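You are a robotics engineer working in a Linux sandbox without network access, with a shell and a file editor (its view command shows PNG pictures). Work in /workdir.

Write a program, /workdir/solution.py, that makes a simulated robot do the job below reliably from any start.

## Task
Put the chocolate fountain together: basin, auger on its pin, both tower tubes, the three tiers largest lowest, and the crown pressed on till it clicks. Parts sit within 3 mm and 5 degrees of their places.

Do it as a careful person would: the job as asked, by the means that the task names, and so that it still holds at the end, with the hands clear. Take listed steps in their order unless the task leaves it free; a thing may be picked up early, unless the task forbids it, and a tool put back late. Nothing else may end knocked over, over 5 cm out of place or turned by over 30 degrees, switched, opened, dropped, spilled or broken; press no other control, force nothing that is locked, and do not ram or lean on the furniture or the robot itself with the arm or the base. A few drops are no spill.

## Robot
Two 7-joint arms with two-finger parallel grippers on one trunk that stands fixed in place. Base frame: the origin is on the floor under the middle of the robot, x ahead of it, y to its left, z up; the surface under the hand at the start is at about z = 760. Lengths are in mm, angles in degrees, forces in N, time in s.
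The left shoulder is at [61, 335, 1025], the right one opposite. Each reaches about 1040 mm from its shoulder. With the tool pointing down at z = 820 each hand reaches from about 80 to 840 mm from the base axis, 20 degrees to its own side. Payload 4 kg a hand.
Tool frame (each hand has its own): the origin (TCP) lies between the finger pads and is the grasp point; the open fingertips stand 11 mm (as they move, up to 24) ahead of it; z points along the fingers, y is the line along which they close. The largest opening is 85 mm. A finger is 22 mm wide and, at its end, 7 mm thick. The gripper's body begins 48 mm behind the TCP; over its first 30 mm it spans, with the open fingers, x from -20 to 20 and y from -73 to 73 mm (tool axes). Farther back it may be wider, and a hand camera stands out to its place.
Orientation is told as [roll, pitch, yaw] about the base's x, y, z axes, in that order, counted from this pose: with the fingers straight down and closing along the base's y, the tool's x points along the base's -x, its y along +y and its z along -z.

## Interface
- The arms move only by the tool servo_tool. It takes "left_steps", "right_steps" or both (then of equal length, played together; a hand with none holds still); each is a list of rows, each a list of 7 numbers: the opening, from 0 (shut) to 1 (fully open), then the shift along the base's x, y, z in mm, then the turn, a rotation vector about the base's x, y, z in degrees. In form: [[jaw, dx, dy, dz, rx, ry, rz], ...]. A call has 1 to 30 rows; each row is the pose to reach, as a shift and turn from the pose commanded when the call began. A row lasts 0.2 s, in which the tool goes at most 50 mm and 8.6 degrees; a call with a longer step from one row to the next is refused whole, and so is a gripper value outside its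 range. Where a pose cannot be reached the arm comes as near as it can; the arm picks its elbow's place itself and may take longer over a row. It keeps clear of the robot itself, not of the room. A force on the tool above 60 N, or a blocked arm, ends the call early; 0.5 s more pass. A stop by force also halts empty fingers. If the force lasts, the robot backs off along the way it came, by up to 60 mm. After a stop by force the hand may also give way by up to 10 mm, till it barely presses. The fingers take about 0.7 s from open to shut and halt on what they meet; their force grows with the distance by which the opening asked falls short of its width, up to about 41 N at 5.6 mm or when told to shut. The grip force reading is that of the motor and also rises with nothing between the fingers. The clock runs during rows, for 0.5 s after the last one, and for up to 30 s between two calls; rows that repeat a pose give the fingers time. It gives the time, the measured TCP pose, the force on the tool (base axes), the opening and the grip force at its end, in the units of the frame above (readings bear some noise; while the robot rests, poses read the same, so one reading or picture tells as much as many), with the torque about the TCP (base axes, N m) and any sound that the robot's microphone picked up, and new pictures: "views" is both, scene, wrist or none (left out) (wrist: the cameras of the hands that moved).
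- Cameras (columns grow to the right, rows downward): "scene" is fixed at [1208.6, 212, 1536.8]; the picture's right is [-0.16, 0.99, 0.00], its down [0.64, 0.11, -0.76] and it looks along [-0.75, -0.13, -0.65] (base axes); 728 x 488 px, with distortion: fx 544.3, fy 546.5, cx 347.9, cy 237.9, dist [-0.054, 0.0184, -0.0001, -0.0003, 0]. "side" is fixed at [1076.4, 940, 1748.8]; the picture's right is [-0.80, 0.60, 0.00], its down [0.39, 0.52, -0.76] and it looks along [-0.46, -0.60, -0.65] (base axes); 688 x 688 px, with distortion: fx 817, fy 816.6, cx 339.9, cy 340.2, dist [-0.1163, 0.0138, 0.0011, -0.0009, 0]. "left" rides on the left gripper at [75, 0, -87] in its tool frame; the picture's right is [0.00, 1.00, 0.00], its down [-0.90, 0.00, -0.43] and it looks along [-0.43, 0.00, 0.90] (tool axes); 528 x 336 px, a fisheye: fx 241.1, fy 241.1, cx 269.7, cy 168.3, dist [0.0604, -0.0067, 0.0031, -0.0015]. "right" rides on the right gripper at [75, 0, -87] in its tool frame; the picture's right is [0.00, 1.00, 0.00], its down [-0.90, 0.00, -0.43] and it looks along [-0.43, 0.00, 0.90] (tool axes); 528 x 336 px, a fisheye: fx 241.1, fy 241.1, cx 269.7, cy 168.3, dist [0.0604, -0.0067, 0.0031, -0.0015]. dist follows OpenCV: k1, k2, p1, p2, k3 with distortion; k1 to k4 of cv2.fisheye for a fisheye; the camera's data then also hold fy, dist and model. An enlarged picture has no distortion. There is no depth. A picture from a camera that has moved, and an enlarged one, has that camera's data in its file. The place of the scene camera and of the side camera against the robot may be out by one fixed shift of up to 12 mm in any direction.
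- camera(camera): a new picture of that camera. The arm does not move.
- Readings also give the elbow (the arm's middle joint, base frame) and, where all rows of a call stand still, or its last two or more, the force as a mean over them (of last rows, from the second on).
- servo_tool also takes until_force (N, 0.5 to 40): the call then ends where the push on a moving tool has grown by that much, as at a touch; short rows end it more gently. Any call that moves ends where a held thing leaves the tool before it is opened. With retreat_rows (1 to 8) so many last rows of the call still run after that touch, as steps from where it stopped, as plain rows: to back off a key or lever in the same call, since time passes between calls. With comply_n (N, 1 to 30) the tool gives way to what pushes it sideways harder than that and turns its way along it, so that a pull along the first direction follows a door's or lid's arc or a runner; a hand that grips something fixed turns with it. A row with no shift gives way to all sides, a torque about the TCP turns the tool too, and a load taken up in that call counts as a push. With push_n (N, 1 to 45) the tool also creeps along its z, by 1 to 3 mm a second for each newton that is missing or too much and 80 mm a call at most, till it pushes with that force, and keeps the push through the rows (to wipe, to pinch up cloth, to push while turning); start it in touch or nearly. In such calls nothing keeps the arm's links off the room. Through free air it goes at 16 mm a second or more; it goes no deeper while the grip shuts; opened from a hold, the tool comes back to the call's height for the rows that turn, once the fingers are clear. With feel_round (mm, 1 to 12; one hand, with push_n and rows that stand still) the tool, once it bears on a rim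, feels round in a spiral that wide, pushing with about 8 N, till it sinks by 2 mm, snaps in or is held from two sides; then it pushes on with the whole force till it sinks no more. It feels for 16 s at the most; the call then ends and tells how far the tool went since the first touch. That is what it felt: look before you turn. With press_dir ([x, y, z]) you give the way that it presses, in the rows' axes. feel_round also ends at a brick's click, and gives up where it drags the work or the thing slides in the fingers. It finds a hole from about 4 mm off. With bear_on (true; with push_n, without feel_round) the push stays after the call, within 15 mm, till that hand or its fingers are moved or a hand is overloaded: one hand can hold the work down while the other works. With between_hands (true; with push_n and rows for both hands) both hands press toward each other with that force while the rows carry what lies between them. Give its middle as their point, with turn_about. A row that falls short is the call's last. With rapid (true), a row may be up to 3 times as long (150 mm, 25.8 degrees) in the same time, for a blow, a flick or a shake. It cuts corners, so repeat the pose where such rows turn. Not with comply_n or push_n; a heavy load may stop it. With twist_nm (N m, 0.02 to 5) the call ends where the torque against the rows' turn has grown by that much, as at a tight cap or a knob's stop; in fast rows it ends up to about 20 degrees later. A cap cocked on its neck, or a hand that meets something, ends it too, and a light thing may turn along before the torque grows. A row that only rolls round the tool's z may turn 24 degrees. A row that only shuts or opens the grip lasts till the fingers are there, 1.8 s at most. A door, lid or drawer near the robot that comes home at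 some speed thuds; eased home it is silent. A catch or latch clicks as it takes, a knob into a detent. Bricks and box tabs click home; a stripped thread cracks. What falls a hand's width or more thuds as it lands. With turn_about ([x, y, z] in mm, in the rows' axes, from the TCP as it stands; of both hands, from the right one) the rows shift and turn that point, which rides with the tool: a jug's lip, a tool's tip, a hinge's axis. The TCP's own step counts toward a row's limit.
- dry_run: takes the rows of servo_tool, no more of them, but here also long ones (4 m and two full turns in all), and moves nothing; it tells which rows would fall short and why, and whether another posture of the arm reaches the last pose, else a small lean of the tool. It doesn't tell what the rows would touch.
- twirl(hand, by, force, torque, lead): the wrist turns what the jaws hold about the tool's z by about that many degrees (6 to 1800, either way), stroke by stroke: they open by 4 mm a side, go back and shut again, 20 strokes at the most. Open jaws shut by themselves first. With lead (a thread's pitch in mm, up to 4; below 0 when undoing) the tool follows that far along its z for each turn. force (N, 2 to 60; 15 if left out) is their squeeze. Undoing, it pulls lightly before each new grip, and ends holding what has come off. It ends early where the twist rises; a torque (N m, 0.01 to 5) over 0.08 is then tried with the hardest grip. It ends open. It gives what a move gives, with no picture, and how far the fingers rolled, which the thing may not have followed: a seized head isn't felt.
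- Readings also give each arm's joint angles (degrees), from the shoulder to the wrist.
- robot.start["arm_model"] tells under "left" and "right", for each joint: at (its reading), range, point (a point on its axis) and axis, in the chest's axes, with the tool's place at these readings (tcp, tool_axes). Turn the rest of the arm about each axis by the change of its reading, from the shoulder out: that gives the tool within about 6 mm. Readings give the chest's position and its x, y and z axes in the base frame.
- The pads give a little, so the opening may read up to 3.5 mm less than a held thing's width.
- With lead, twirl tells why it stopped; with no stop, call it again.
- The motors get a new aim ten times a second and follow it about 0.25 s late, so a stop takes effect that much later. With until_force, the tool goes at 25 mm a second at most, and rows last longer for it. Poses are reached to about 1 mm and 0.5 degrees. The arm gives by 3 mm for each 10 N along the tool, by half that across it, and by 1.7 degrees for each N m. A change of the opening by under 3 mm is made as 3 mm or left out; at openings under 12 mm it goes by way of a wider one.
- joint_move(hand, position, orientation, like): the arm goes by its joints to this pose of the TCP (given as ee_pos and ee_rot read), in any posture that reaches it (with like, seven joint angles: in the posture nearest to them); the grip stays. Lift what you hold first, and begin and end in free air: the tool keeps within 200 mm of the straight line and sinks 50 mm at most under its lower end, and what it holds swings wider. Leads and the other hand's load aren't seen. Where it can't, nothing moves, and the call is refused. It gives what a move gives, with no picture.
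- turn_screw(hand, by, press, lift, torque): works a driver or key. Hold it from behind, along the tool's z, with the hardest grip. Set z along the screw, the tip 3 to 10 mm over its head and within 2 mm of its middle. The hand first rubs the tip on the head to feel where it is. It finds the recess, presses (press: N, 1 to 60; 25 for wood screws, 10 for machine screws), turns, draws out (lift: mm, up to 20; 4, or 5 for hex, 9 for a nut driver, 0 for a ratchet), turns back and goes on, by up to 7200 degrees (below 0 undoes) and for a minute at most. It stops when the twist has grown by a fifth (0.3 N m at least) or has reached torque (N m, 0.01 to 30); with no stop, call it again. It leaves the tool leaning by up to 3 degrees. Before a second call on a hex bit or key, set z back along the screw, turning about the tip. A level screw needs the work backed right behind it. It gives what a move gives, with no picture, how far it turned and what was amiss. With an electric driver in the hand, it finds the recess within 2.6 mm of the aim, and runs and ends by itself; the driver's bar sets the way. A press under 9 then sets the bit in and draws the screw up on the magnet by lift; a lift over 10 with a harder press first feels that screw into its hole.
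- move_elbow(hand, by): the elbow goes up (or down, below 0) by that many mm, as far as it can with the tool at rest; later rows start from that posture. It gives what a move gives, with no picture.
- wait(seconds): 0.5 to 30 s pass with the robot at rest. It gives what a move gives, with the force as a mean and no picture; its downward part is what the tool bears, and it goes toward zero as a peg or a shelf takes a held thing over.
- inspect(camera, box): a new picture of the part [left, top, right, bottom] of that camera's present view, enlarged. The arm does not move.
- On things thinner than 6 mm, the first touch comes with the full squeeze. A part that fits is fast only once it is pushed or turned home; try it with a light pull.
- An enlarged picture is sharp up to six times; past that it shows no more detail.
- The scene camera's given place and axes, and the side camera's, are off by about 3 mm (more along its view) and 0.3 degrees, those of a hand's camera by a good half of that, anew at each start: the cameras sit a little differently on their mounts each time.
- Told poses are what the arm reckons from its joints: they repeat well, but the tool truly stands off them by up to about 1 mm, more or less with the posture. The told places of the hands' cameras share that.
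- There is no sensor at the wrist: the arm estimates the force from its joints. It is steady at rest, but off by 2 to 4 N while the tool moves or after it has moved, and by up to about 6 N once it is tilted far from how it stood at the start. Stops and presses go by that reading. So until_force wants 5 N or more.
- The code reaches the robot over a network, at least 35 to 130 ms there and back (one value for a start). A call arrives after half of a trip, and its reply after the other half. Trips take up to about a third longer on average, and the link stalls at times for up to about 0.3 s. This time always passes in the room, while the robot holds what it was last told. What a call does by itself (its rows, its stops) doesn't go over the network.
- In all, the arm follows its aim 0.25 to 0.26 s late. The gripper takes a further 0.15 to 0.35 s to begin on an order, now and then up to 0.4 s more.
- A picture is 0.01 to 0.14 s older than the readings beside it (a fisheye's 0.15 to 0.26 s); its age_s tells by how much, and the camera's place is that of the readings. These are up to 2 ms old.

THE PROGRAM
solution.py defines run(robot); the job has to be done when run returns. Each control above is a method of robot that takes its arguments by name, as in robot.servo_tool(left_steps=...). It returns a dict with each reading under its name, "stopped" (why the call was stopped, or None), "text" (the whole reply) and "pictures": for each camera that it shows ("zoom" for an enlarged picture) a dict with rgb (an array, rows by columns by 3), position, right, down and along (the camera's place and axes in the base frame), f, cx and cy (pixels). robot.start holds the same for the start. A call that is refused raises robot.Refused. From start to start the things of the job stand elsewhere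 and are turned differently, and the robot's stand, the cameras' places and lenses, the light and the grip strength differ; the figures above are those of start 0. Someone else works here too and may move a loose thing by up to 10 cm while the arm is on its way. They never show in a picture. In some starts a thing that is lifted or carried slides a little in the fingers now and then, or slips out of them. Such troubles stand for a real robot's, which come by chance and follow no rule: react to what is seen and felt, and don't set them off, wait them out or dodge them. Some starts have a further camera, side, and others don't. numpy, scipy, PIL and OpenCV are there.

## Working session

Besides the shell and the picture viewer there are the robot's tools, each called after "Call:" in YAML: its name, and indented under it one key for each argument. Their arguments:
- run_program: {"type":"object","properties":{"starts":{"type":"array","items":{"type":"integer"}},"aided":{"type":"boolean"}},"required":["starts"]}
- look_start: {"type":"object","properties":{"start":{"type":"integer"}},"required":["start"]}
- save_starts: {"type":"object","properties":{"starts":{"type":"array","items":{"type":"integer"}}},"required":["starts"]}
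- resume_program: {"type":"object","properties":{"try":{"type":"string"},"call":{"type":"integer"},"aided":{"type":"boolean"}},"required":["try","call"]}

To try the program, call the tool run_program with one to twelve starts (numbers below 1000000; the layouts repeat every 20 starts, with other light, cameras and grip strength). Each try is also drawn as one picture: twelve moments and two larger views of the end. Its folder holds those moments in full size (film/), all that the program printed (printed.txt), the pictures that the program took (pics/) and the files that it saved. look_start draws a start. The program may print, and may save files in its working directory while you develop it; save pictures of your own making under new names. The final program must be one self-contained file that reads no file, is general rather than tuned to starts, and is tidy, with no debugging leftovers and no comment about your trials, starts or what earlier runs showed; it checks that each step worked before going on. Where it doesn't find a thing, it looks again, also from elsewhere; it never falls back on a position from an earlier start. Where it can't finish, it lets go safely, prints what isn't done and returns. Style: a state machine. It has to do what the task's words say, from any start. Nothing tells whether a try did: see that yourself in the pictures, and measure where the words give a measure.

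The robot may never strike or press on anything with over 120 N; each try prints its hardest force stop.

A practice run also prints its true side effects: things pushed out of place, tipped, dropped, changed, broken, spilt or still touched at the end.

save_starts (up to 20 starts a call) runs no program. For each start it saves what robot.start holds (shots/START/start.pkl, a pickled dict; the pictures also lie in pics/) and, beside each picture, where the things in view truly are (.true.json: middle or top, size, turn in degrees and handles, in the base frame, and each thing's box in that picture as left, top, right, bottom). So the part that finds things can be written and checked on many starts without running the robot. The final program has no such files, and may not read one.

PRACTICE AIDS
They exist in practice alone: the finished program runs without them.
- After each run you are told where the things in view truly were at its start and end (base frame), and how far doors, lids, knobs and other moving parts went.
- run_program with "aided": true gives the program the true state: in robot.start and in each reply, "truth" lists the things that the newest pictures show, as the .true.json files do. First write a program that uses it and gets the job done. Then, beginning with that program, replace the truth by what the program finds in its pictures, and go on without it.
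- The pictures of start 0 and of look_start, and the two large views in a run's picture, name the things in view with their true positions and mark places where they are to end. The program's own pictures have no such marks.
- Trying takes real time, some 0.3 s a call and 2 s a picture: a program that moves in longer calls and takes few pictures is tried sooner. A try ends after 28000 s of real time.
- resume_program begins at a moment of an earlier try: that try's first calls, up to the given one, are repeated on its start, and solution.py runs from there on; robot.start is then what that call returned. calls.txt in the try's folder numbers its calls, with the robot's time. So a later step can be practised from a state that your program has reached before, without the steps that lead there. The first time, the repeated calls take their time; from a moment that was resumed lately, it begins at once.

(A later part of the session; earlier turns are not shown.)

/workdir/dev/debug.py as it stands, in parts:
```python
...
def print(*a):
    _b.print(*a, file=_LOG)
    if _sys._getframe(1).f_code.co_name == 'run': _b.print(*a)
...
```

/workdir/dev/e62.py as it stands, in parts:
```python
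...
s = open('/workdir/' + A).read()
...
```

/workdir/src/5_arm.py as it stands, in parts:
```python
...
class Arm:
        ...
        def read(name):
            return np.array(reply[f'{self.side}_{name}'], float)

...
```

```bash
cd /workdir; cat > dev/t50.py <<'E'
import sys,glob,re,json
import numpy as np
for b in sys.argv[1:]:
    for d in sorted(glob.glob(f'runs/{b}_start*')):
        try: L=open(d+'/log.txt').read().splitlines()
        except: continue
        side=None; seen={'left':[], 'right':[]}; cal=[]
        for l in L:
            m=re.match(r'\s+plan (\w+)',l)
            if m: side=m.group(1)
            m=re.match(r'\s+calibrate \w+ \[([^\]]*)\]',l)
            if m: cal.append(np.array(m.group(1).split(),float)[:2])
            m=re.match(r'\s+check_tower (\S+).*m=([\d.]+) mid=\[([^\]]*)\]',l)
            if m: seen['left' if side=='right' else 'right'].append((m.group(1)[0],np.array(m.group(3).split(),float)[:2]))
        if not cal: continue
        ax=np.mean(cal[:2],0)
        print(d[5:], ' | '.join(s[0].upper()+' '+' '.join(f"{k}({p[0]-ax[0]:.1f},{p[1]-ax[1]:.1f})" for k,p in v) for s,v in seen.items()))
E
python dev/t50.py 035 036 037; ls runs/037_start120; cat src/5_arm.py
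```

```text
035_start110 L f(-0.4,-0.4) f(-0.4,-0.7) f(0.3,-0.5) f(-0.5,-0.9) f(-0.4,-1.0) f(-0.4,-0.9) | R c(-1.4,1.3) f(-0.7,1.7)
035_start111 L f(1.2,0.7) f(1.2,0.6) f(1.0,0.9) f(1.2,0.8) f(1.3,0.7) f(1.2,0.2) | R c(-0.2,0.9) f(0.2,0.9)
035_start112 L f(-1.1,-0.7) f(-1.1,-0.7) f(-1.3,-0.2) f(-1.4,-0.1) f(-1.4,-0.1) f(-1.4,-0.2) | R c(0.8,0.0) f(0.9,0.3)
035_start113 L f(1.3,-0.7) f(1.3,-0.8) f(1.1,-0.8) f(1.4,-0.7) f(1.4,-0.6) f(1.4,-0.6) | R c(-0.5,0.4) f(0.3,0.9)
035_start114 L f(-0.1,-1.1) f(-0.3,-0.6) f(-0.3,-0.5) f(-0.3,-0.6) f(-0.3,-0.6) | R c(-1.5,0.8) f(-0.9,0.4) f(-1.5,0.5)
035_start115 L f(0.3,-0.5) f(0.4,-0.5) f(0.1,-0.7) f(0.5,-0.2) f(0.5,-0.4) f(0.5,-0.3) | R c(0.7,-1.1) f(1.5,0.6)
035_start116 L f(-0.3,-0.6) f(-0.3,-0.6) f(0.0,0.2) f(0.3,0.5) f(0.4,0.5) f(0.4,0.5) | R c(-1.3,-0.2) f(-1.7,0.8)
035_start117 L f(0.8,-0.5) f(0.8,-0.5) f(0.8,-0.6) f(0.0,-0.2) f(0.0,-0.1) f(0.0,-0.1) | R c(-0.4,0.3) f(-0.6,0.9)
035_start118 L f(0.0,-0.6) f(0.1,-0.6) f(0.2,-0.9) f(0.5,-0.5) f(0.5,-0.6) f(0.6,-0.6) | R c(0.7,-1.1) f(1.5,-0.0)
035_start119 L f(-0.3,-0.2) f(-0.3,-0.3) f(-0.2,-0.3) f(-0.1,-0.6) f(-0.2,-0.7) f(-0.2,-0.7) | R c(-0.3,0.4) f(-0.3,0.7)
036_start121 L f(1.1,-0.8) f(1.2,-0.7) f(1.4,-1.0) f(1.3,-1.0) f(1.2,-1.1) f(1.3,-1.1) | R c(-0.4,0.0) f(0.1,1.5)
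036_start122 L f(-0.2,-0.5) f(-0.2,-0.6) f(-0.2,0.1) f(0.1,0.5) f(0.1,0.5) f(0.2,0.5) | R c(-0.7,-0.8) f(0.2,0.4)
036_start123 L f(0.6,-0.4) f(-0.1,-0.5) f(-0.5,-0.3) f(0.0,-0.2) f(0.1,-0.3) f(0.0,-0.3) | R c(0.7,-0.1) f(0.7,1.4)
036_start124 L f(-0.9,-0.6) f(-0.8,-0.6) f(-1.3,-0.9) f(-0.8,-0.5) f(-0.8,-0.5) f(-0.8,-0.5) | R c(-0.9,1.1) f(-0.7,1.3)
036_start125 L f(0.4,-0.1) f(0.9,0.8) f(1.7,1.2) f(0.9,0.6) f(0.9,0.6) f(0.9,0.7) | R c(0.3,-0.6) f(0.9,0.5)
036_start126 L f(-0.5,0.3) f(-0.5,0.3) f(-0.3,0.1) f(0.0,-0.0) f(0.0,-0.2) f(-0.1,-0.2) | R c(-1.9,0.0) f(-1.5,1.3)
036_start127 L f(-0.1,-0.3) f(-0.1,-0.4) f(-0.1,-0.3) f(-0.1,-0.7) f(-0.0,-0.7) f(-0.1,-0.7) | R c(-0.5,-0.2) f(-0.1,-0.1)
036_start128 L f(0.6,-0.9) f(0.6,-0.9) f(0.4,-0.6) f(0.3,-0.2) f(0.3,-0.2) f(0.4,-0.2) | R c(-0.4,-0.8) f(0.5,0.1)
036_start129 L f(-0.4,-0.2) f(4.7,1.3) f(4.1,1.6) f(4.1,2.0) f(4.1,1.5) f(4.1,1.5) | R c(1.3,-0.4) f(5.2,2.8)
037_start120 L f(4.5,-2.6) f(4.3,-2.2) f(4.0,-1.8) f(4.0,-1.6) f(4.1,-1.7) f(4.0,-1.8) | R c(-1.3,1.2) f(-1.0,1.5) f(-1.4,1.0)
037_start130 L f(1.1,-1.3) f(1.3,-1.0) f(1.3,-1.0) f(1.5,-1.4) f(1.5,-1.5) f(1.5,-1.4) | R c(0.3,-0.1) f(0.7,1.2)
037_start131 L f(-0.2,-1.4) f(-0.2,-1.4) f(-0.8,-1.2) f(-0.6,-0.8) f(-0.7,-0.8) f(-0.6,-0.9) | R c(-0.1,0.1) f(-0.8,1.3)
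037_start132 L f(-0.6,-0.3) f(-0.6,-0.4) f(-0.6,-0.4) f(-1.0,-0.4) f(-1.0,-0.2) f(-1.0,-0.2) | R c(-0.7,-0.7) f(-1.0,0.1)
037_start133 L f(0.4,-1.1) f(0.4,-1.1) f(0.8,-1.2) f(0.4,-1.5) f(1.3,-1.0) f(0.3,-1.5) | R c(0.7,1.1) f(0.6,0.8)
037_start134 L f(1.3,-0.9) f(1.5,-1.1) f(0.9,-0.5) f(0.9,-0.6) f(0.9,-0.5) | R c(0.2,-0.4) f(0.8,-0.5) f(0.3,-0.2)
037_start135 L f(0.6,-0.5) f(0.6,-0.4) f(0.3,-0.6) f(0.2,-0.5) f(0.2,-0.5) f(0.2,-0.6) | R c(-0.9,-0.1) f(-0.2,0.3)
037_start136 L f(-0.0,-1.1) f(-0.0,-1.1) f(-0.1,-0.8) f(0.1,-0.8) f(0.2,-1.0) f(0.0,-1.1) | R c(0.1,0.6) f(-0.1,0.3)
037_start137 L f(0.3,-0.4) f(0.3,-0.5) f(0.3,-0.5) f(0.9,-0.2) f(0.4,-0.1) f(0.4,-0.1) | R c(1.4,0.0) f(1.7,0.4)
037_start138 L f(0.2,-1.3) f(0.2,-1.3) f(0.2,-1.2) f(0.6,-0.5) f(0.6,-0.6) f(0.6,-0.6) | R c(0.3,0.8) f(-0.1,0.0)
calls.txt
film
film.png
fits.pkl
log.txt
pics
printed.txt
solution.py
survey135.pkl
survey323.pkl
survey336.pkl
survey432.pkl
survey441.pkl
survey550.pkl
survey559.pkl
survey665.pkl
survey678.pkl
survey780.pkl
survey789.pkl
survey958.pkl
# ---------------------------------------------------------------------------- the arms

CEILING = 1060.0                # a hand that keeps above this clears everything on the table
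WRIST = 310.0                   # how far the wrist's bend lies behind the TCP


class Trouble(Exception):
    """A step did not go as planned."""


class NoWay(Trouble):
    """The arm has no way to a pose."""


class Kinematics:
    """An arm's joints, to judge poses before going there and to choose the posture for them."""

    EASY = np.array([10, 25, -30, 75, 10, 85, 0.0])
    ROOM = np.array([25, 20, 25, 15, 25, 12, 35.0])

    def __init__(self, model, chest):
        self.at, self.limits = np.array(model['at']), np.array(model['range'])
        self.points = chest.to_world(np.array(model['point']))
        self.axes = unit(np.array(model['axis'])) @ chest.axes.T
        self.tool = chest @ Pose(model['tcp'], Rotation.from_matrix(np.transpose(model['tool_axes'])).as_matrix())

    def chain(self, joints):
        """For each row of joint angles: the TCP, the tool's axes, and each joint's point and axis."""
        turn, shift = np.tile(np.eye(3), (len(joints), 1, 1)), np.zeros((len(joints), 3))
        points, axes = [], []
        for point, axis, angle in zip(self.points, self.axes, (joints - self.at).T):
            points.append(turn @ point + shift)
            axes.append(turn @ axis)
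            turn = turn @ rotation(np.outer(angle, axis))
            shift = points[-1] - turn @ point
        return turn @ self.tool.p + shift, turn @ self.tool.axes, np.stack(points, 1), np.stack(axes, 1)

    def solve(self, poses, near=None):
        """A posture for each pose (elbow up, or near the given ones) and its strain, infinite if out of reach."""
        places, frames = np.array([pose.p for pose in poses]), np.array([pose.axes for pose in poses])
        joints = np.tile(self.EASY, (len(poses), 1)) if near is None else np.array(near, float)
        low, high = self.limits[:, 0] + self.ROOM, self.limits[:, 1] - self.ROOM
        for _ in range(30):
            tcp, tool, points, axes = self.chain(joints)
            error = np.hstack([places - tcp, 5 * rotation_vector(frames @ tool.transpose(0, 2, 1))])
            slope = np.concatenate([np.radians(np.cross(axes, tcp[:, None] - points)), 5 * axes], 2)
            over = joints - joints.clip(low, high)
            weight = 0.02 * (over != 0) + [0, 0, 0.002, 0, 0, 0, 0]
            pull = -0.02 * over - 0.002 * (joints - self.EASY) * [0, 0, 1, 0, 0, 0, 0]
            step = np.linalg.solve(slope @ slope.transpose(0, 2, 1) + np.eye(7) * (weight[:, None] + 0.02),
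                                   slope @ error[..., None] + pull[..., None])[..., 0]
            joints = joints + step * 25 / np.maximum(abs(step).max(1, keepdims=True), 25)
            joints = wrap(joints) if near is None else joints
        elbow = points[:, 3]
        straightened = np.maximum([40, 15] - abs(joints[:, [3, 5]]), 0)
        crossing = np.maximum(70 - elbow[:, 1] * np.sign(self.points[1, 1]), 0)
        strain = (10 * ((over / self.ROOM) ** 2).sum(1) + ((straightened / 5) ** 2).sum(1)
                  + ((joints[:, 2] - self.EASY[2]) / 60) ** 2 + (crossing / 20) ** 2)
        sound = (np.linalg.norm(error, axis=1) < 3) & (abs(over) < self.ROOM - 3).all(1) & (elbow[:, 2] > 1150)
        return joints, np.where(sound, strain, np.inf)


class Arm:
    """One arm with its hand and camera."""

    def __init__(self, robot, side):
        self.robot, self.side = robot, side
        start = robot.start
        chest = Pose(start['chest position'], np.transpose(start['chest axes']))
        self.kinematics = Kinematics(start['arm_model'][side], chest)
        self.sounds = ''
        self.note(start)
        self.jaw = min(self.opening, 85.0)
        self.lens = start['pictures'][side]
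        axes = np.transpose([self.lens[key] for key in ('right', 'down', 'along')])
        self.mount = self.pose.inverse() @ Pose(self.lens['position'], Rotation.from_matrix(axes).as_matrix())

    def note(self, reply):
        def read(name):
            return np.array(reply[f'{self.side}_{name}'], float)

        turn = Rotation.from_euler('xyz', read('ee_rot'), degrees=True).as_matrix()
        self.pose = Pose(read('ee_pos'), turn @ FINGERS_DOWN)
        self.opening, self.force, self.joints = float(read('grip_width')), read('force'), read('joint angles')
        self.sounds += str(reply.get('heard') or '')
        return reply

    def call(self, control, **arguments):
        try:
            return self.note(getattr(self.robot, control)(**arguments))
        except self.robot.Refused as refusal:
            raise NoWay(str(refusal)) from refusal

    def row(self, pose):
        turn = rotation_vector(pose.axes @ self.pose.axes.T)
        return [float(x) for x in (self.jaw / 85, *(pose.p - self.pose.p), *turn)]

    def play(self, rows, **options):
        """Plays the rows and tells what stopped them, if anything did."""
        return self.call('servo_tool', **{f'{self.side}_steps': rows}, **options)['stopped']

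    def slide(self, goal, step=35.0, **options):
        """Goes straight toward the goal and tells what stopped the hand, if anything did."""
        distance, angle = self.pose.gap_to(goal)
        count = int(max(1, np.ceil(distance / step), np.ceil(angle / 7.5)))
        if count > 28:
            return self.slide(self.pose.toward(goal, 0.5), step, **options) or self.slide(goal, step, **options)
        return self.play([self.row(self.pose.toward(goal, k / count)) for k in range(1, count + 1)], **options)

    def move(self, *goals, step=35.0, **options):
        """Goes through the goals, which must be free and in reach."""
        for goal in goals:
            stopped = max(self.pose.gap_to(goal)) > 0.5 and self.slide(goal, step, **options)
            if stopped:
                raise Trouble(stopped)
            distance, angle = self.pose.gap_to(goal)
            if distance > 6 or angle > 4:
                raise NoWay(f'the {self.side} hand fell short of its goal')

    def back_off(self, rise, step=10.0):
        """Goes straight up, also where the arm has to unbend first or the parting from a thing ends a call."""
        goal = self.pose.shifted(UP * rise)
        if self.slide(goal, step) or self.pose.gap_to(goal)[0] > 3:
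            self.move(goal, step=step)

    def draw_out(self, distance):
        """Backs away, with the fingers first tipped so far down that whatever leans on them slides off."""
        hand = self.pose
        dip = max(angle_between(hand.z, -UP) - 35, 0)
        self.slide(Pose(hand.p, rotation(dip * unit(np.cross(UP, hand.z))) @ hand.axes))
        self.slide(self.pose.shifted(-distance * hand.z), 6)

    def can_follow(self, goals):
        rows = [self.row(goal) for goal in goals]
        return 'every row is in reach' in self.robot.dry_run(**{f'{self.side}_steps': rows})['text']

    def swing(self, goal, posture, load=None, halvings=2):
        """Goes by the joints to a posture near that one, in halves where the robot finds no way for the whole."""
        angles = Rotation.from_matrix(goal.axes @ FINGERS_DOWN).as_euler('xyz', degrees=True)
        like = self.kinematics.solve([goal], [posture])[0][0]
        try:
            reply = self.call('joint_move', hand=self.side, position=goal.p.tolist(), orientation=angles.tolist(),
                              like=like.tolist())
            if reply['stopped']:
                raise Trouble(reply['stopped'])
        except NoWay:
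            if not halvings:
                raise
            middle = (self.joints + posture) / 2
            tcp, tool, _, _ = self.kinematics.chain(middle[None])
            self.swing(self.aloft(Pose(tcp[0], tool[0]), load), middle, load, halvings - 1)
            self.swing(goal, posture, load, halvings - 1)

    def within_reach(self, pose):
        """The pose, drawn toward the shoulder as far as the reach demands."""
        wrist = pose.p - WRIST * pose.z - self.kinematics.points[1]
        spare = np.sqrt(max(700 ** 2 - wrist[2] ** 2, 0)) - np.hypot(*wrist[:2])
        return pose.shifted(unit(wrist * [1, 1, 0]) * min(0, spare))

    def aloft(self, pose, load=None):
        """The pose raised so that the open hand, or else the points of the load, are over the ceiling."""
        lowest = pose.to_world(hand_points(85) if load is None else load)[:, 2].min()
        return self.within_reach(pose.shifted(UP * max(0, CEILING - lowest)))

    def rise(self):
        if self.pose.to_world(hand_points(85))[:, 2].min() < CEILING - 5:
            self.slide(self.aloft(self.pose))

    def fly(self, goal, posture=None):
        """Takes the empty hand over everything to the goal, or to over it if it lies under the ceiling."""
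        self.rise()
        self.swing(self.aloft(goal), self.kinematics.solve([goal])[0][0] if posture is None else posture)

    def set_jaw(self, opening):
        self.jaw = float(np.clip(opening, 0, 85))
        self.play([self.row(self.pose)] * 2)

    def settle(self):
        self.call('wait', seconds=0.5)

    def view(self, picture=None):
        """A view from where the hand is; without a picture it only tells what would be seen."""
        return View(picture or self.lens, self.pose @ self.mount, self.pose, self.opening)

    def look(self):
        self.settle()
        return self.view(self.robot.camera(camera=self.side)['pictures'][self.side])

    def look_at(self, shape, pose, margin=14.0):
        """An enlarged view of the shape at that pose."""
        self.settle()
        view = self.view()
        uv = view.project(pose.to_world(shape.surface))
        size = np.array(self.lens['rgb'].shape[1::-1])
        half = np.clip(np.ptp(uv, axis=0).max() / 2 + margin * view.pixels_per_mm(pose.p), 40, size[1] / 2 - 2)
        middle = np.clip((uv.min(0) + uv.max(0)) / 2, half + 1, size - half - 1)
        box = [int(x) for x in (*(middle - half), *(middle + half))]
        return self.view(self.robot.inspect(camera=self.side, box=box)['pictures']['zoom'])

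    def lookout(self, target, slants, yaws, distance=None):
        """The easiest of the yaws from which to see the target at the first slant in reach: a pose and its posture."""
        for slant in slants:
            inward = np.clip(slant, 5, 22)
            away = distance or max((CEILING + 105 - target[2]) / np.cos(np.radians(slant)), 190)
            sight = self.mount.p + away * rotation([0, -inward, 0]) @ UP
            poses = [Pose(target - axes @ sight, axes) for axes in (hand_axes(yaw, inward - slant) for yaw in yaws)]
            postures, strain = self.kinematics.solve(poses)
            best = np.argmin(strain + abs(postures - self.joints).max(1) / 100)
            if np.isfinite(strain[best]):
                return poses[best], postures[best]
        raise NoWay(f'the {self.side} hand cannot get a view of it')
```

```bash
cd /workdir; cat src/6_plan.py; cat src/2c_parts.py; cat dev/edit.py; cat dev/debug.py
```

```text
# ---------------------------------------------------------------------------- planning

class Room:
    """What is in the way: the things that have been found, and the hull of whatever else was seen."""

    CELL = 6.0

    def __init__(self):
        self.things = {}
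        self.distances = None
        self.blocked = []       # grasps that a hand could not get to, or not go on from
        self.area = None        # the outline of where the parts first stood, all of which is table

    def others(self, *names):
        return [thing for name, thing in self.things.items() if name not in names]

    def taken(self, point, *ignored):
        """Whether a thing that has been found stands over or under the point."""
        return any(np.hypot(*(point - shape.middle(pose))[:2]) < shape.radius for shape, pose in self.others(*ignored))

    def take_hull(self, survey):
        if self.area is None:
            points = np.vstack([pose.to_world(shape.surface) for shape, pose in self.others()])
            self.area = cv2.convexHull(np.ascontiguousarray(points[:, :2], np.float32))
        solid = survey.hull(self.CELL)
        cells = np.argwhere(solid)
        points = cells[:, [1, 2, 0]] * self.CELL + [*survey.CORNER, TABLE + self.CELL]
        for shape, pose in self.things.values():
            local = pose.to_local(points)
            inside = shape.radius + 10 - np.hypot(local[:, 0], local[:, 1])
            shadow = (inside > 0) & (local[:, 2] < shape.height + 10 + 1.5 * inside) & pose.upright
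            solid[tuple(cells[shadow | (shape.distance(local) < 14)].T)] = False
        solid = np.pad(np.moveaxis(grounded(solid), 0, 2), ((0, 0), (0, 0), (0, 10)))
        self.distances = np.zeros(solid.shape, np.float32)
        for cells, sign in ((~solid, 1), (solid, -1)):
            self.distances[cells] = sign * self.CELL * (ndimage.distance_transform_edt(cells)[cells] - 0.5)

    def clearances(self, points, *ignored):
        """For sets of points (..., n, 3): how near each set comes to the hull (below 0 inside), and to each thing."""
        cells = np.moveaxis((points - [*Survey.CORNER, TABLE + self.CELL]) / self.CELL, -1, 0)
        gaps = [ndimage.map_coordinates(self.distances, cells, order=1, mode='nearest')]
        gaps += [shape.distance(pose.to_local(points)) for shape, pose in self.others(*ignored)]
        return np.stack([gap.min(-1) for gap in gaps], -1)

    def is_blocked(self, pose):
        return any(pose.gap_to(other)[0] < 20 and abs(np.diag(pose.axes.T @ other.axes)).min() > 0.9
                   for other in self.blocked)

    def crowding(self, poses, points, *ignored):
        """A cost for each pose of the points, and for the way straight up from it."""
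        world = np.array([[pose.to_world(points) + UP * rise for rise in (0, 25, 60, 110)] for pose in poses])
        gaps = self.clearances(world, *ignored).min(1)
        low = world[:, 0, :, 2].min(1) < TABLE + 1.5
        hits = (gaps[:, 1:] < 2).sum(1) + [self.is_blocked(pose) for pose in poses] + 0.2 * (gaps[:, 0] < 2)
        return ((np.maximum(22 - gaps, 0) / 4) ** 2).sum(1) + 150 * hits + np.where(low, np.inf, 0)

    def free_spots(self, part, tilt):
        """Poses at that tilt, just over the table, in which the part has room all round and above it."""
        spots = [np.array([x, y, 4]) for x in range(150, 850, 25) for y in range(-700, 701, 50)
                 if cv2.pointPolygonTest(self.area, (x, y), True) > 55]
        poses = [resting(part.shape, tilt, yaw).shifted(spot) for spot in spots for yaw in range(0, 360, 45)]
        rises = np.outer([0, 40, 80], UP)[:, None]
        return [pose for pose in poses
                if self.clearances(pose.to_world(part.shape.surface) + rises, part.name).min() > 35]

    def way_up(self, pose, points, name):
        """A level shift, mostly none, after which the points can rise past whatever overhangs them."""
        shifts = [np.zeros(3)] + [rotation([0, 0, yaw]) @ [reach, 0, 0]
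                                  for reach in (20, 35, 50) for yaw in range(0, 360, 30)]
        world = pose.to_world(points)
        costs = []
        for shift in shifts:
            steps = [shift / 2] + [shift + UP * rise for rise in range(0, 130, 12)]
            gaps = self.clearances(world + np.array(steps)[:, None], name).min(0)
            costs.append((np.maximum(12 - gaps, 0) ** 2).sum() + np.linalg.norm(shift))
        return shifts[int(np.argmin(costs))]

    def way_across(self, arm, goal, points, name, climb=0.0, floor=TABLE + 40):
        """Poses that take the points clear across to over the goal, climbing to its height at that share of the way.

        The way is as low as it can be, so that a fall does little harm.
        """
        def at(pose, z):
            return arm.within_reach(pose.shifted(UP * (z - pose.p[2])))

        between = arm.pose.toward(goal, climb)
        for low in arm.pose.p[2] + np.arange(0, 400, 10):
            high = max(low, goal.p[2])
            way = [at(arm.pose, low), at(between, low), at(between, high), at(goal, high)]
            world = np.array([a.toward(b, share).to_world(points)
                              for a, b in zip(way, way[1:]) for share in np.linspace(0, 1, 20)])
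            lowest = world[..., 2].min()
            if lowest > CEILING - 20 or (lowest > floor and self.clearances(world, name).min() > 18):
                break
        return way


@dataclass
class Plan:
    """How one hand takes one part to one place."""

    arm: Arm
    grip: Grip
    opening: float
    hand: Pose                  # in the part's frame
    goal: Pose                  # of the part
    pick_posture: np.ndarray
    place_posture: np.ndarray
    cramped: float              # how much of the cost comes from what is round the part
    cost: float
    aside: bool = False


def arrivals(arm, poses, rise):
    """Postures and costs for coming down to the poses from that rise, best from the arm's own side."""
    postures, costs = arm.kinematics.solve(poses)
    costs += arm.kinematics.solve([pose.shifted(UP * rise) for pose in poses], postures)[1]
    return postures, costs + [max(0, 4 * pose.z[1] * SIDE[arm.side]) ** 3 for pose in poses]


def way_out(part_pose, hand):
    """The direction in which the open hand comes clear of the part."""
    return part_pose.z if part_pose.upright else -hand.z


def hand_uppermost(part_pose, hand):
    """The tilted part's pose, spun about its axis so that the hand (in the part's frame) is on the upper side."""
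    return part_pose.spun(-bearing(hand.z))


def plans_for(arm, part, grips, room, goals_for, rise):
    """Ways for the arm to take the part to one of the goals for that grip, to which it comes down from that rise."""
    pose = room.things[part.name][1]
    spins = np.arange(0, 360, 15) + (0 if pose.upright else bearing(pose.axes[2]))
    for rank, grip in enumerate(grips):
        hands = [grip.hand(spin) for spin in spins]
        picks = [pose @ hand for hand in hands]
        backs = [pick.shifted(70 * way_out(pose, pick)) for pick in picks]
        postures, costs = arm.kinematics.solve(picks)
        costs += arm.kinematics.solve(backs, postures)[1] / 2 + [30 * abs(pick.axes[2, 1]) for pick in picks]
        costs += arm.kinematics.solve([arm.aloft(pick) for pick in picks], postures)[1] / 2
        costs += rank * (4 if pose.upright else 0.3)
        openings = np.minimum(grip.width + np.array([22, 10]), 85)
        crowding = np.array([room.crowding(picks, hand_points(opening), part.name) for opening in openings])
        crowding[1] += 6
        crowding = np.maximum(crowding, room.crowding(backs, hand_points(85), part.name) * (not pose.upright))
        costs += crowding.min(0)
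        for k in np.argsort(costs)[:3]:
            if np.isfinite(costs[k]):
                goals = goals_for(hands[k])
                places = [goal @ hands[k] for goal in goals]
                ends, extra = arrivals(arm, places, rise)
                extra += abs(ends - postures[k]).max(1) / 30 + [np.linalg.norm(goal.p - pose.p) / 40 for goal in goals]
                for j in np.flatnonzero(np.isfinite(extra)):
                    extra[j] += room.crowding([places[j]], hand_points(grip.width + 14), part.name)[0]
                j = np.argmin(extra)
                if np.isfinite(extra[j]):
                    yield Plan(arm, grip, float(openings[crowding[:, k].argmin()]), hands[k], goals[j],
                               postures[k], ends[j], crowding[:, k].min(), costs[k] + extra[j])
def square(half, height):
    corners = [(half, half), (-half, half), (-half, -half), (half, -half)]
    return [segment([*a, height], [*b, height], 0.8) for a, b in zip(corners, corners[1:] + corners[:1])]


class Dome(Shape):
    """A tier: a dome that carries a neck, with a hub that reaches down inside it."""

    def __init__(self, radius, neck, bore, shoulder, hub, height):
        wide = 1.03 * radius
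        a = np.linspace(np.arccos(radius / wide), np.arccos(neck / wide), 61)
        high = shoulder / np.ptp(np.sin(a))
        self.curve = np.stack([wide * np.cos(a), high * (np.sin(a) - np.sin(a[0]))], 1)
        self.normals = np.stack([high * np.cos(a), wide * np.sin(a)], 1)
        self.shoulder = shoulder
        outside = self.curve[::10]
        inside = (outside[::-1] - [2, 2]).clip(0)
        super().__init__([*outside, (neck, height), (bore, height), (bore, hub), (neck, hub), *inside],
                         [(radius, 0), (neck, height), (bore, height)], [(neck, shoulder + 2, height)], [(bore, hub)])

    def contours(self, eye):
        outward = circle(self.radius, 0)[0] / self.radius
        facing = (self.normals[:, 0] * ((outward @ eye)[:, None] - self.curve[:, 0])
                  + self.normals[:, 1] * (eye[2] - self.curve[:, 1]))
        first = ((facing > 0) != (facing[:, :1] > 0)).argmax(1)
        points, normals = (outward * rows[first, :1] + UP * rows[first, 1:] for rows in (self.curve, self.normals))
        return super().contours(eye) + [(points[first > 3], unit(np.cross(normals, eye - points))[first > 3])]


class Screw(Shape):
    """The auger: a hub, a shaft and a flight that starts and ends on the x side, square to its socket."""

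    FLIGHT, PITCH, START, TURNS = 11.5, 18.92, 26.2, 5
    END = START + TURNS * PITCH

    def __init__(self):
        a = np.linspace(0, 2 * np.pi * self.TURNS, 36 * self.TURNS)
        rise = self.START + self.PITCH * a / (2 * np.pi)
        helix = np.stack([self.FLIGHT * np.cos(a), self.FLIGHT * np.sin(a), rise], 1)
        end = self.END
        super().__init__([(0, 0), (9.25, 0), (9.25, 22), (4, 28), (4, 138.6), (2.6, 140), (0, 140)],
                         [(9.25, 0), (4, 138.6), (2.6, 140)], [(9.25, 0, 22), (4, end, 138)], [],
                         [(helix, unit(np.gradient(helix, axis=0))), segment([5, 0, end], [11, 0, end], 0.5)])
        self.radius = self.FLIGHT
        round_flight = [(self.FLIGHT, self.START), (self.FLIGHT, end), (4, end)]
        self.envelope = np.vstack([self.section[:3], round_flight, self.section[4:]])

    def contains(self, points):
        x, y, z = np.moveaxis(points, -1, 0)
        off = wrap(z - self.START - self.PITCH * np.arctan2(y, x) / (2 * np.pi), self.PITCH)
        turns = (z - off - self.START) / self.PITCH
        flight = (np.hypot(x, y) < self.FLIGHT - 0.4) & (abs(off + 0.6) < 0.5) & (turns > 0) & (turns < self.TURNS)
        return flight | super().contains(points)


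BASE = Shape([(0, 0), (70, 0), (66.1, 46), (63, 50), (12, 50), (12, 64), (10, 66), (3, 66), (3, 84), (0, 84)],
             [(63, 50.5), (66.1, 46.5), (10, 66.5), (12, 64.5)])
PIN = Shape([(0, 0), (3, 0), (3, 84), (0, 84)], [], other_edges=square(2.6, 84))
BASIN = Shape([(12.4, 0), (60, 0), (83.6, 21.5), (83.6, 36), (80.4, 36), (80.4, 21), (58.6, 2.7), (15.5, 2.7),
               (15.5, 14.7), (12.4, 14.7)],
              [(83.6, 36), (80.4, 36), (58.6, 2.7), (14.4, 14.7), (12.4, 14.7)], fine_rings=[(83.6, 21.5), (80.4, 21)])
AUGER = Screw()
FLIGHT_END = Shape(AUGER.section, [], other_edges=[segment([4.6, 0, Screw.END], [11.2, 0, Screw.END], 0.25)])
WIDE_TUBE = Shape([(16.2, 0), (19, 0), (19, 46), (23, 46), (23, 50), (19, 50), (19, 75), (18.2, 76), (17.2, 76),
                   (16.2, 75)],
                  [(19, 0), (23, 46), (23, 50), (19, 50), (19.1, 75), (18.2, 76), (16.2, 75)],
                  [(19, 0, 46), (23, 46, 50), (19, 50, 75)], [(17.2, 76), (16.3, 0)])
NARROW_TUBE = Shape([(12.6, 0), (15.5, 0), (15.5, 14), (19, 14), (19, 24), (15.5, 24), (15.5, 86), (14.5, 88),
                     (12.6, 88)],
                    [(15.5, 0), (19, 14), (19, 24.2), (15.5, 24.2), (14.5, 88), (12.6, 88)],
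                    [(15.5, 0, 14), (19, 14, 24), (15.5, 24, 86)], [(15.3, 86), (12.6, 0)])
LARGE_TIER = Dome(58, 22.8, 19.6, 23, 18, 38)
MEDIUM_TIER = Dome(46, 19.2, 16.1, 16.5, 14.5, 41)
SMALL_TIER = Dome(34.9, 19.2, 16.1, 14, 12.2, 35)
CROWN = Shape([(15.8, 0), (18.8, 0), (18.8, 13), (26.8, 20.3), (26.1, 22), (15.7, 14.5)],
              [(26.1, 22), (15.7, 14.5), (18.8, 0)], [(18.8, 0, 13)], [(26.7, 20.3), (15.9, 0)])


@dataclass(frozen=True)
class Grip:
    """The hand leans from the part's axis, and the axis crosses a point of the pads at that height."""

    width: float
    height: float
    lean: float = 0.0
    across: float = 0.0         # the point of the pads: along the tool's x, and back from the tips
    back: float = 0.0
    out: float = 0.0            # for a grip on one wall: how far off the axis that point lies, and the wall's slope
    bank: float = 0.0

    @property
    def point(self):
        return np.array([self.across, 0, fingertip(self.width) - self.back])

    def hand(self, spin):
        """The hand's pose in the part's frame."""
        axes = rotation([self.bank, 0, 0]) @ hand_axes(0, self.lean)
        return Pose(np.zeros(3)).spun(spin) @ Pose([0, self.out, self.height] - axes @ self.point, axes)


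@dataclass(frozen=True, eq=False)
class Part:
    name: str
    shape: Shape
    seat: float                 # height of its foot over the base's foot, once it is in place
    grips: tuple                # for when it stands, the best first
    side_grips: tuple = ()      # for when it lies
    spare_grips: tuple = ()     # only fit for setting it down elsewhere
    tipping: float = 0.0        # the tilt at which to set it down after a fall; a dome rights itself from there


def leaning(width, height):
    """A grip that leaves the axis free above the part, so that the tower can pass by the palm."""
    return Grip(width, height, 45, -11)


def from_the_side(width, height, depth, leans=(60, 75, 90, -60, -75)):
    """Grips for a part that lies: the pads keep above that height and reach that deep past its axis."""
    grips = []
    for lean in leans:
        cos, sin = np.cos(np.radians(lean)), abs(np.sin(np.radians(lean)))
        back = (depth - 11 * cos) / sin
        grips.append(Grip(width, height + 11 * sin + back * cos, lean, 0, back))
    return tuple(grips)


def across(width, depth, *heights):
    """Grips that come square onto a part that lies, at these heights."""
    return tuple(Grip(width, height, 90, 0, depth) for height in heights)


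def by_the_neck(dome):
    return from_the_side(38, dome.shoulder + 1, 9, (60, 75, -60, -75))


def by_the_rim(dome):
    """Grips for a dome that lies open side up: they pinch its wall, one finger inside."""
    rim = dome.curve[0]
    radius, height = next(point for point in dome.curve if np.linalg.norm(point - rim) > 15)
    slope = np.degrees(np.arctan2(rim[0] - radius, height))
    return tuple(Grip(3, height, 180, out=sign * radius, bank=sign * slope) for sign in (1, -1))


PARTS = (Part('basin', BASIN, 50, (Grip(31, 4.5),)),
         Part('auger', AUGER, 66, (Grip(8, 122.5), leaning(8, 122.5)), from_the_side(8, 122.5, 8.5),
              across(18.5, 6.5, 11) + across(22, 8, 45, 75, 105), 90),
         Part('wide tube', WIDE_TUBE, 53, (leaning(38, 52.5),), from_the_side(38, 52.5, 14),
              (Grip(38, 54), *across(38, 14, 8, 30)), 85),
         Part('narrow tube', NARROW_TUBE, 115, (Grip(31, 57), leaning(31, 55)),
              from_the_side(31, 48, 11.5) + from_the_side(31, 27, 12) + from_the_side(38, 16, 13),
              across(31, 11.5, 80), 93),
         Part('large tier', LARGE_TIER, 87, (leaning(46, 22),), (), (Grip(46, 24), *by_the_rim(LARGE_TIER)), 60),
         Part('medium tier', MEDIUM_TIER, 126, (Grip(38, 22), leaning(38, 20)), by_the_neck(MEDIUM_TIER),
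              by_the_rim(MEDIUM_TIER), 58),
         Part('small tier', SMALL_TIER, 156, (Grip(38, 18), leaning(38, 17)), by_the_neck(SMALL_TIER),
              by_the_rim(SMALL_TIER), 57),
         Part('crown', CROWN, 192.5, (Grip(54, 9), Grip(54, 13, 25, 0, 4)),
              tuple(Grip(54, 21, lean, 0, 9) for lean in (45, 60, -45, -60)), (Grip(38, 1, -116, 0, 4),), 68))
FLAT_ON_CROWN = Grip(39, CROWN.height + 11, 89, 0, 14)      # the fingers' sides lie across its rim


def sub(path, old, new, n=1):
    path = '/workdir/' + path
    s = open(path).read()
    assert s.count(old) == n, (path, old, s.count(old))
    open(path, 'w').write(s.replace(old, new))
G, SHP, P, V, S, A, PL, J = ('src/1_geometry.py', 'src/2_shapes.py', 'src/2c_parts.py', 'src/3_vision.py', 'src/4_survey.py',
                             'src/5_arm.py', 'src/6_plan.py', 'src/7_job.py')
import os; os.chdir('/workdir')


# ---- development logging
import time as _time, sys as _sys, pickle as _pickle
np.set_printoptions(precision=2, suppress=True, linewidth=200)
import builtins as _b
_LOG = open('log.txt', 'w', buffering=1)
def print(*a):
    _b.print(*a, file=_LOG)
    if _sys._getframe(1).f_code.co_name == 'run': _b.print(*a)
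_TRUTH = {}; _FITS = []; _T = [0.0]; _JOB = []
_NAMES = {id(BASE): 'chocolate fountain base', id(PIN): 'chocolate fountain base', id(BASIN): 'fountain basin', id(AUGER): 'auger', id(WIDE_TUBE): 'wide tower tube',
          id(NARROW_TUBE): 'narrow tower tube', id(LARGE_TIER): 'large fountain tier', id(MEDIUM_TIER): 'medium fountain tier', id(SMALL_TIER): 'small fountain tier', id(CROWN): 'fountain crown'}
class _Spy:
    def __init__(s, r): s.r = r; s.start = r.start; s.Refused = r.Refused; s.n = 0
    def __getattr__(s, name):
        def call(**kw):
            s.n += 1
            try: o = getattr(s.r, name)(**kw)
            except s.r.Refused as e:
                print(f'   #{s.n} {name} REFUSED {e}'); raise
            for t in o.get('truth') or []: _TRUTH[t['name']] = t
            _T[0] = o.get('time', _T[0])
            extra = [l.replace('the force on the tool changed by as much as was asked', 'touch').split('; the commanded')[0][:170] for l in o['text'].split('\n') if l and not l.startswith(('left_', 'right_', 'time', 'chest', 'left joints', 'right joints', 'every row', 'truth', 'picture'))]
            if name not in ('inspect', 'camera') and (extra or o.get('stopped') or 'push_n' in kw):
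                h = 'left' if 'left_steps' in kw or kw.get('hand') == 'left' else 'right'
                print(f'   #{s.n} {name}', o.get(h + '_ee_pos'), 'F', o.get(h + '_force'), 'w', o.get(h + '_grip_width'), extra)
            return o
        return call
_fit0 = fit
def fit(views, shape, guesses, shifts, spread, others=(), axes=None, tries=6):
    pose, match = _fit0(views, shape, guesses, shifts, spread, others, axes, tries)
    who = _sys._getframe(1).f_code.co_name; name = _NAMES.get(id(shape), '?'); t = _TRUTH.get(name)
    mid = pose.to_world(UP * shape.height / 2)
    if shape is not PIN and (who != 'measure' or match > 0.25):
        line = f'   {who} {name[:11]} m={match:.2f} mid={mid} tilt={angle_between(pose.z, UP):.1f}'
        line += f' moved={mid - guesses[0].to_world(UP * shape.height / 2)}' if who != 'measure' else ''
        if t and np.linalg.norm(mid - t['centre']) < 30: line += f" err={mid - t['centre']} ttilt={t['tilt']}" + (f" dyaw={wrap(pose.yaw - t['yaw']):.1f}" if shape is AUGER else '')
        print(line)
    if shape is not PIN and (who != 'measure' or match > 0.25):
      for v in views:
        _FITS.append(dict(who=who, hands=[(h.p, h.axes, o) for h, o in v.in_the_way], n=_JOB[0].n, name=name, pic=dict(v.picture, rgb=cv2.imencode('.jpg', v.picture['rgb'], [1, 97])[1]), camera=(v.camera.p, v.camera.axes), hand=(v.hand.p, v.hand.axes), opening=v.in_the_way[0][1],
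                          pose=(pose.p, pose.axes), guess=(guesses[0].p, guesses[0].axes), match=match, truth=t, others=[(_NAMES[id(s)], p.p, p.axes) for s, p in others]))
    return pose, match
def _log(name):
    f = getattr(Job, name)
    def g(self, *a):
        if name in ('approach', 'survey', 'recover', 'press', 'finish'): print(f'{name} {self.part.name if self.todo else ""} t={_T[0]} #{_JOB[0].n}')
        r = f(self, *a)
        if name == 'choose_plan': print('   plan', r.arm.side, tuple(round(float(x)) for x in r.grip.__dict__.values()), r.opening, 'ASIDE ' + str(r.goal.p) if r.aside else '', r.pick_posture.round(), r.place_posture.round(), round(r.cramped), round(r.cost))
        if name == 'calibrate': print('   calibrate', a[0].side, r.p, a[0].mount.p, round(r.yaw, 1))
        if name == 'lower': print(f'   lowered {self.height_over_seat():.1f}', self.arm.joints)
        return r
    setattr(Job, name, g)
for _n in ('survey', 'approach', 'lower', 'recover', 'press', 'finish', 'calibrate', 'choose_plan'): _log(_n)
_hull0 = Room.take_hull
def _hull(self, survey):
    _hull0(self, survey)
    _pickle.dump(dict(views=[(v.picture, (v.camera.p, v.camera.axes), (v.hand.p, v.hand.axes), v.in_the_way[0][1]) for v in survey.views],
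                      things={k: (_NAMES[id(s)], p.p, p.axes) for k, (s, p) in self.things.items()}, truth=dict(_TRUTH)), open(f'survey{_JOB[0].n}.pkl', 'wb'))
Room.take_hull = _hull
def _verdict(spy):
    spy.camera(camera='scene')
    b = _TRUTH.get('chocolate fountain base')
    if not b: return
    out = []
    for p in PARTS:
        t = _TRUTH.get(_NAMES[id(p.shape)]); d = np.array(t['centre']) - [*b['centre'][:2], TABLE + p.seat + p.shape.height / 2]
        if np.hypot(*d[:2]) > 2.5 or abs(d[2]) > 1.6 or t['tilt'] > 3: out.append(f"{p.name} {d} {t['tilt']}")
    print('VERDICT', out or 'ok')
def run(robot):
    spy = _Spy(robot); _JOB.append(spy)
    try: Job(spy).run()
    finally:
        _verdict(spy)
        _pickle.dump(_FITS, open('fits.pkl', 'wb')); print('\n' * 0 + 'calls', spy.n, 'time', _T[0], 'cpu', round(_time.process_time()), 'MB', __import__('resource').getrusage(0).ru_maxrss // 1024)
```

```bash
cd /workdir; grep -h "ASIDE" runs/03[5-7]_start*/log.txt | cut -c1-200 | head -40; grep -c ASIDE runs/03[5-7]_start*/log.txt | grep -v ":0"; grep -v "   measure" runs/037_start134/log.txt | grep -v "still_there\|check_\|genexpr" | cut -c1-180
```

```text
   plan right (38, 54, 0, 0, 0, 0, 0) 60.0 ASIDE [525. 100. 764.] [ 10.  63. -49.  57.  44.  76. 145.] [ 28.  60. -38.  57.  34.  73. 134.] 84 95
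   plan left (22, 105, 90, 0, 8, 0, 0) 32.0 ASIDE [599.5 299.5 775.5] [ 25.  58. -33.  70.  29.  60.  60.] [ -9.  47. -34.  98.  35.  46.  93.] 277 287
   plan left (22, 105, 90, 0, 8, 0, 0) 44.0 ASIDE [599.5 299.5 775.5] [ -8.  46. -34. 100.  36.  45.  91.] [ -9.  47. -34.  98.  35.  46.  93.] 1 4
   plan left (22, 75, 90, 0, 8, 0, 0) 44.0 ASIDE [595.  300.  775.5] [-11.  49. -34.  93.  33.  49.  98.] [-22.  47. -40. 101.  41.  47. 141.] 73 77
   plan right (38, 54, 0, 0, 0, 0, 0) 60.0 ASIDE [525. 100. 764.] [ 10.  63. -49.  57.  44.  76. 145.] [ 28.  60. -38.  57.  34.  73. 134.] 83 93
runs/035_start114/log.txt:1
runs/037_start120/log.txt:3
runs/037_start134/log.txt:1
survey basin t=0.0 #0
   find_base chocolate f m=0.77 mid=[504.95 -79.55 802.12] tilt=0.0 moved=[0.95 0.45 0.12]
   calibrate left [505.08 -79.2  759.77] [ 75.59   0.89 -89.9 ] -0.1
   calibrate right [504.86 -79.76 759.96] [ 76.15  -0.09 -87.43] 1.3
   find_spin auger m=0.63 mid=[ 550.   -268.59  841.87] tilt=0.0 moved=[-0.24 -0.36 -0.01]
   find_spin ? m=0.94 mid=[ 550.01 -268.59  841.87] tilt=0.0 moved=[0.01 0.   0.  ]
approach basin t=300.7 #130
   plan left (31, 4, 0, 0, 0, 0, 0) 53.0  [ -6.  49. -38.  96.  39.  49. 130.] [ 26.  57. -38.  66.  34.  68. 131.] 2 26
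   #161 servo_tool [505.3, -80.0, 837.9] F [-0.1, 1.1, -0.1] w 30.2 ['stopped in row 7 (left hand): touch']
   lowered -0.4 [ 25.   57.5 -40.9  65.   36.3  69.8 130.3]
   verify fountain ba m=0.88 mid=[505.5  -79.97 827.37] tilt=0.0 moved=[ 0.53 -0.49 -0.63]
approach auger t=362.2 #170
   plan right (8, 122, 0, 0, 0, 0, 0) 30.0  [-12.  35. -31.  87.  20.  63.  57.] [ 11.  34. -31.  78.  18.  73.  32.] 0 6
   #200 servo_tool [505.0, -77.7, 973.2] F [-0.2, -0.3, 0.0] w 7.6 ['stopped in row 5 (right hand): touch']
   lowered -0.8 [ 12.3  33.6 -28.9  78.3  15.9  71.7  33.8]
   verify auger m=0.70 mid=[504.47 -79.78 895.82] tilt=0.1 moved=[-0.5  -0.3  -0.18]
approach wide tube t=421.9 #209
   plan right (38, 54, 0, 0, 0, 0, 0) 60.0 ASIDE [525. 100. 764.] [ 10.  63. -49.  57.  44.  76. 145.] [ 28.  60. -38.  57.  34.  73. 134.] 83 93
   #232 servo_tool [526.2, 100.2, 837.5] F [0.2, -0.3, -0.7] w 38.2 ['stopped in row 6 (right hand): touch']
approach wide tube t=470.0 #234
   plan left (38, 52, 45, -11, 0, 0, 0) 60.0  [-33.  56. -54. 113.  -6.  12.  82.] [ -7.  52. -50.  97.  -9.  23.  75.] 0 17
   #264 servo_tool [504.5, -70.6, 890.7] F [-1.0, 1.9, 0.5] w 38.2 ['stopped in row 22 (left hand): touch']
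   lowered -0.5 [ -3.3  48.3 -42.   98.  -26.7  24.3  89.9]
   verify wide tower  m=0.74 mid=[504.34 -79.66 851.98] tilt=0.2 moved=[-0.64 -0.19  0.98]
approach narrow tube t=545.7 #272
   plan right (31, 57, 0, 0, 0, 0, 0) 53.0  [-46.  33. -28. 110.  22.  42.  81.] [  7.  37. -38.  80.  23.  71. 133.] 0 22
   #302 servo_tool [505.8, -80.2, 957.1] F [0.3, 1.4, 0.3] w 31.3 ['stopped in row 14 (right hand): touch']
   lowered 0.7 [  0.8  42.1 -53.7  78.8  33.7  76.1 125.5]
   verify narrow towe m=0.83 mid=[504.87 -80.08 920.5 ] tilt=0.1 moved=[-0.1 -0.6  1.5]
approach large tier t=614.8 #310
   plan left (46, 22, 45, -11, 0, 0, 0) 68.0  [-65.  56. -40. 106. -22.  34. 117.] [ -7.  52. -50.  97. -10.  23.  75.] 0 51
   #341 servo_tool [504.5, -71.6, 891.6] F [-1.3, 2.8, 1.3] w 44.3 ['stopped in row 17 (left hand): touch']
   lowered -0.6 [ -1.8  47.5 -39.4  97.4 -30.8  26.1  93. ]
   verify large fount m=0.60 mid=[504.53 -79.89 865.49] tilt=0.2 moved=[-0.44 -0.41 -0.51]
approach medium tier t=689.3 #350
   plan right (38, 20, 45, -11, 0, 0, 0) 60.0  [-41.  57. -41. 107. -10.  46. 123.] [-25.  42. -44. 102. -26.  41. 101.] 0 30
   #380 servo_tool [504.3, -87.9, 930.7] F [0.7, 1.2, -1.4] w 37.1 ['stopped in row 12 (right hand): touch']
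   lowered 0.1 [-20.4  38.7 -35.3 102.3 -35.1  44.1 108.9]
   verify medium foun m=0.74 mid=[504.44 -79.55 907.  ] tilt=0.2 moved=[-0.53 -0.07  0.5 ]
approach small tier t=759.2 #389
   plan right (38, 18, 0, 0, 0, 0, 0) 60.0  [-18.  37. -25. 112.  25.  36.   7.] [ 12.  35. -29.  80.  17.  70. -12.] 0 29
   #417 servo_tool [505.0, -78.8, 958.0] F [0.4, -0.1, 0.5] w 38.5 ['stopped in row 9 (right hand): touch']
   lowered 0.3 [ 11.1  34.7 -31.1  80.2  18.3  69.5 -13. ]
   verify small fount m=0.77 mid=[504.67 -79.26 934.49] tilt=0.2 moved=[-0.3   0.22  0.99]
approach crown t=805.3 #426
   plan right (54, 9, 0, 0, 0, 0, 0) 76.0  [-38.  48. -28.  91.  28.  48.  74.] [  9.  35. -36.  77.  20.  75. 105.] 0 15
   #455 servo_tool [504.8, -79.7, 983.1] F [-0.5, 0.1, 0.9] w 53.3 ['stopped in row 4 (right hand): touch']
   lowered 0.9 [  3.6  37.9 -47.9  76.9  28.6  77.   98.8]
   verify fountain cr m=0.85 mid=[504.33 -79.21 965.09] tilt=0.3 moved=[-0.64  0.27  1.59]
press crown t=854.7 #464
   #468 servo_tool [506.6, -87.2, 986.0] F [1.2, 2.3, -1.3] w 38.9 ['stopped in row 7 (right hand): touch']
   #469 servo_tool [506.4, -87.1, 985.7] F [-1.7, 0.5, 14.9] w 38.9 []
   #470 servo_tool [506.1, -86.9, 985.4] F [-1.7, -0.8, 25.6] w 38.9 []
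   #471 servo_tool [506.0, -86.8, 984.4] F [-2.0, -2.5, 35.6] w 38.9 ['heard: snap']
   verify fountain cr m=0.80 mid=[504.16 -79.11 963.46] tilt=0.3 moved=[-0.81  0.37 -0.04]
finish  t=885.0 #478
The fountain is together.
calls 481 time 902.7 cpu 81 MB 335
```

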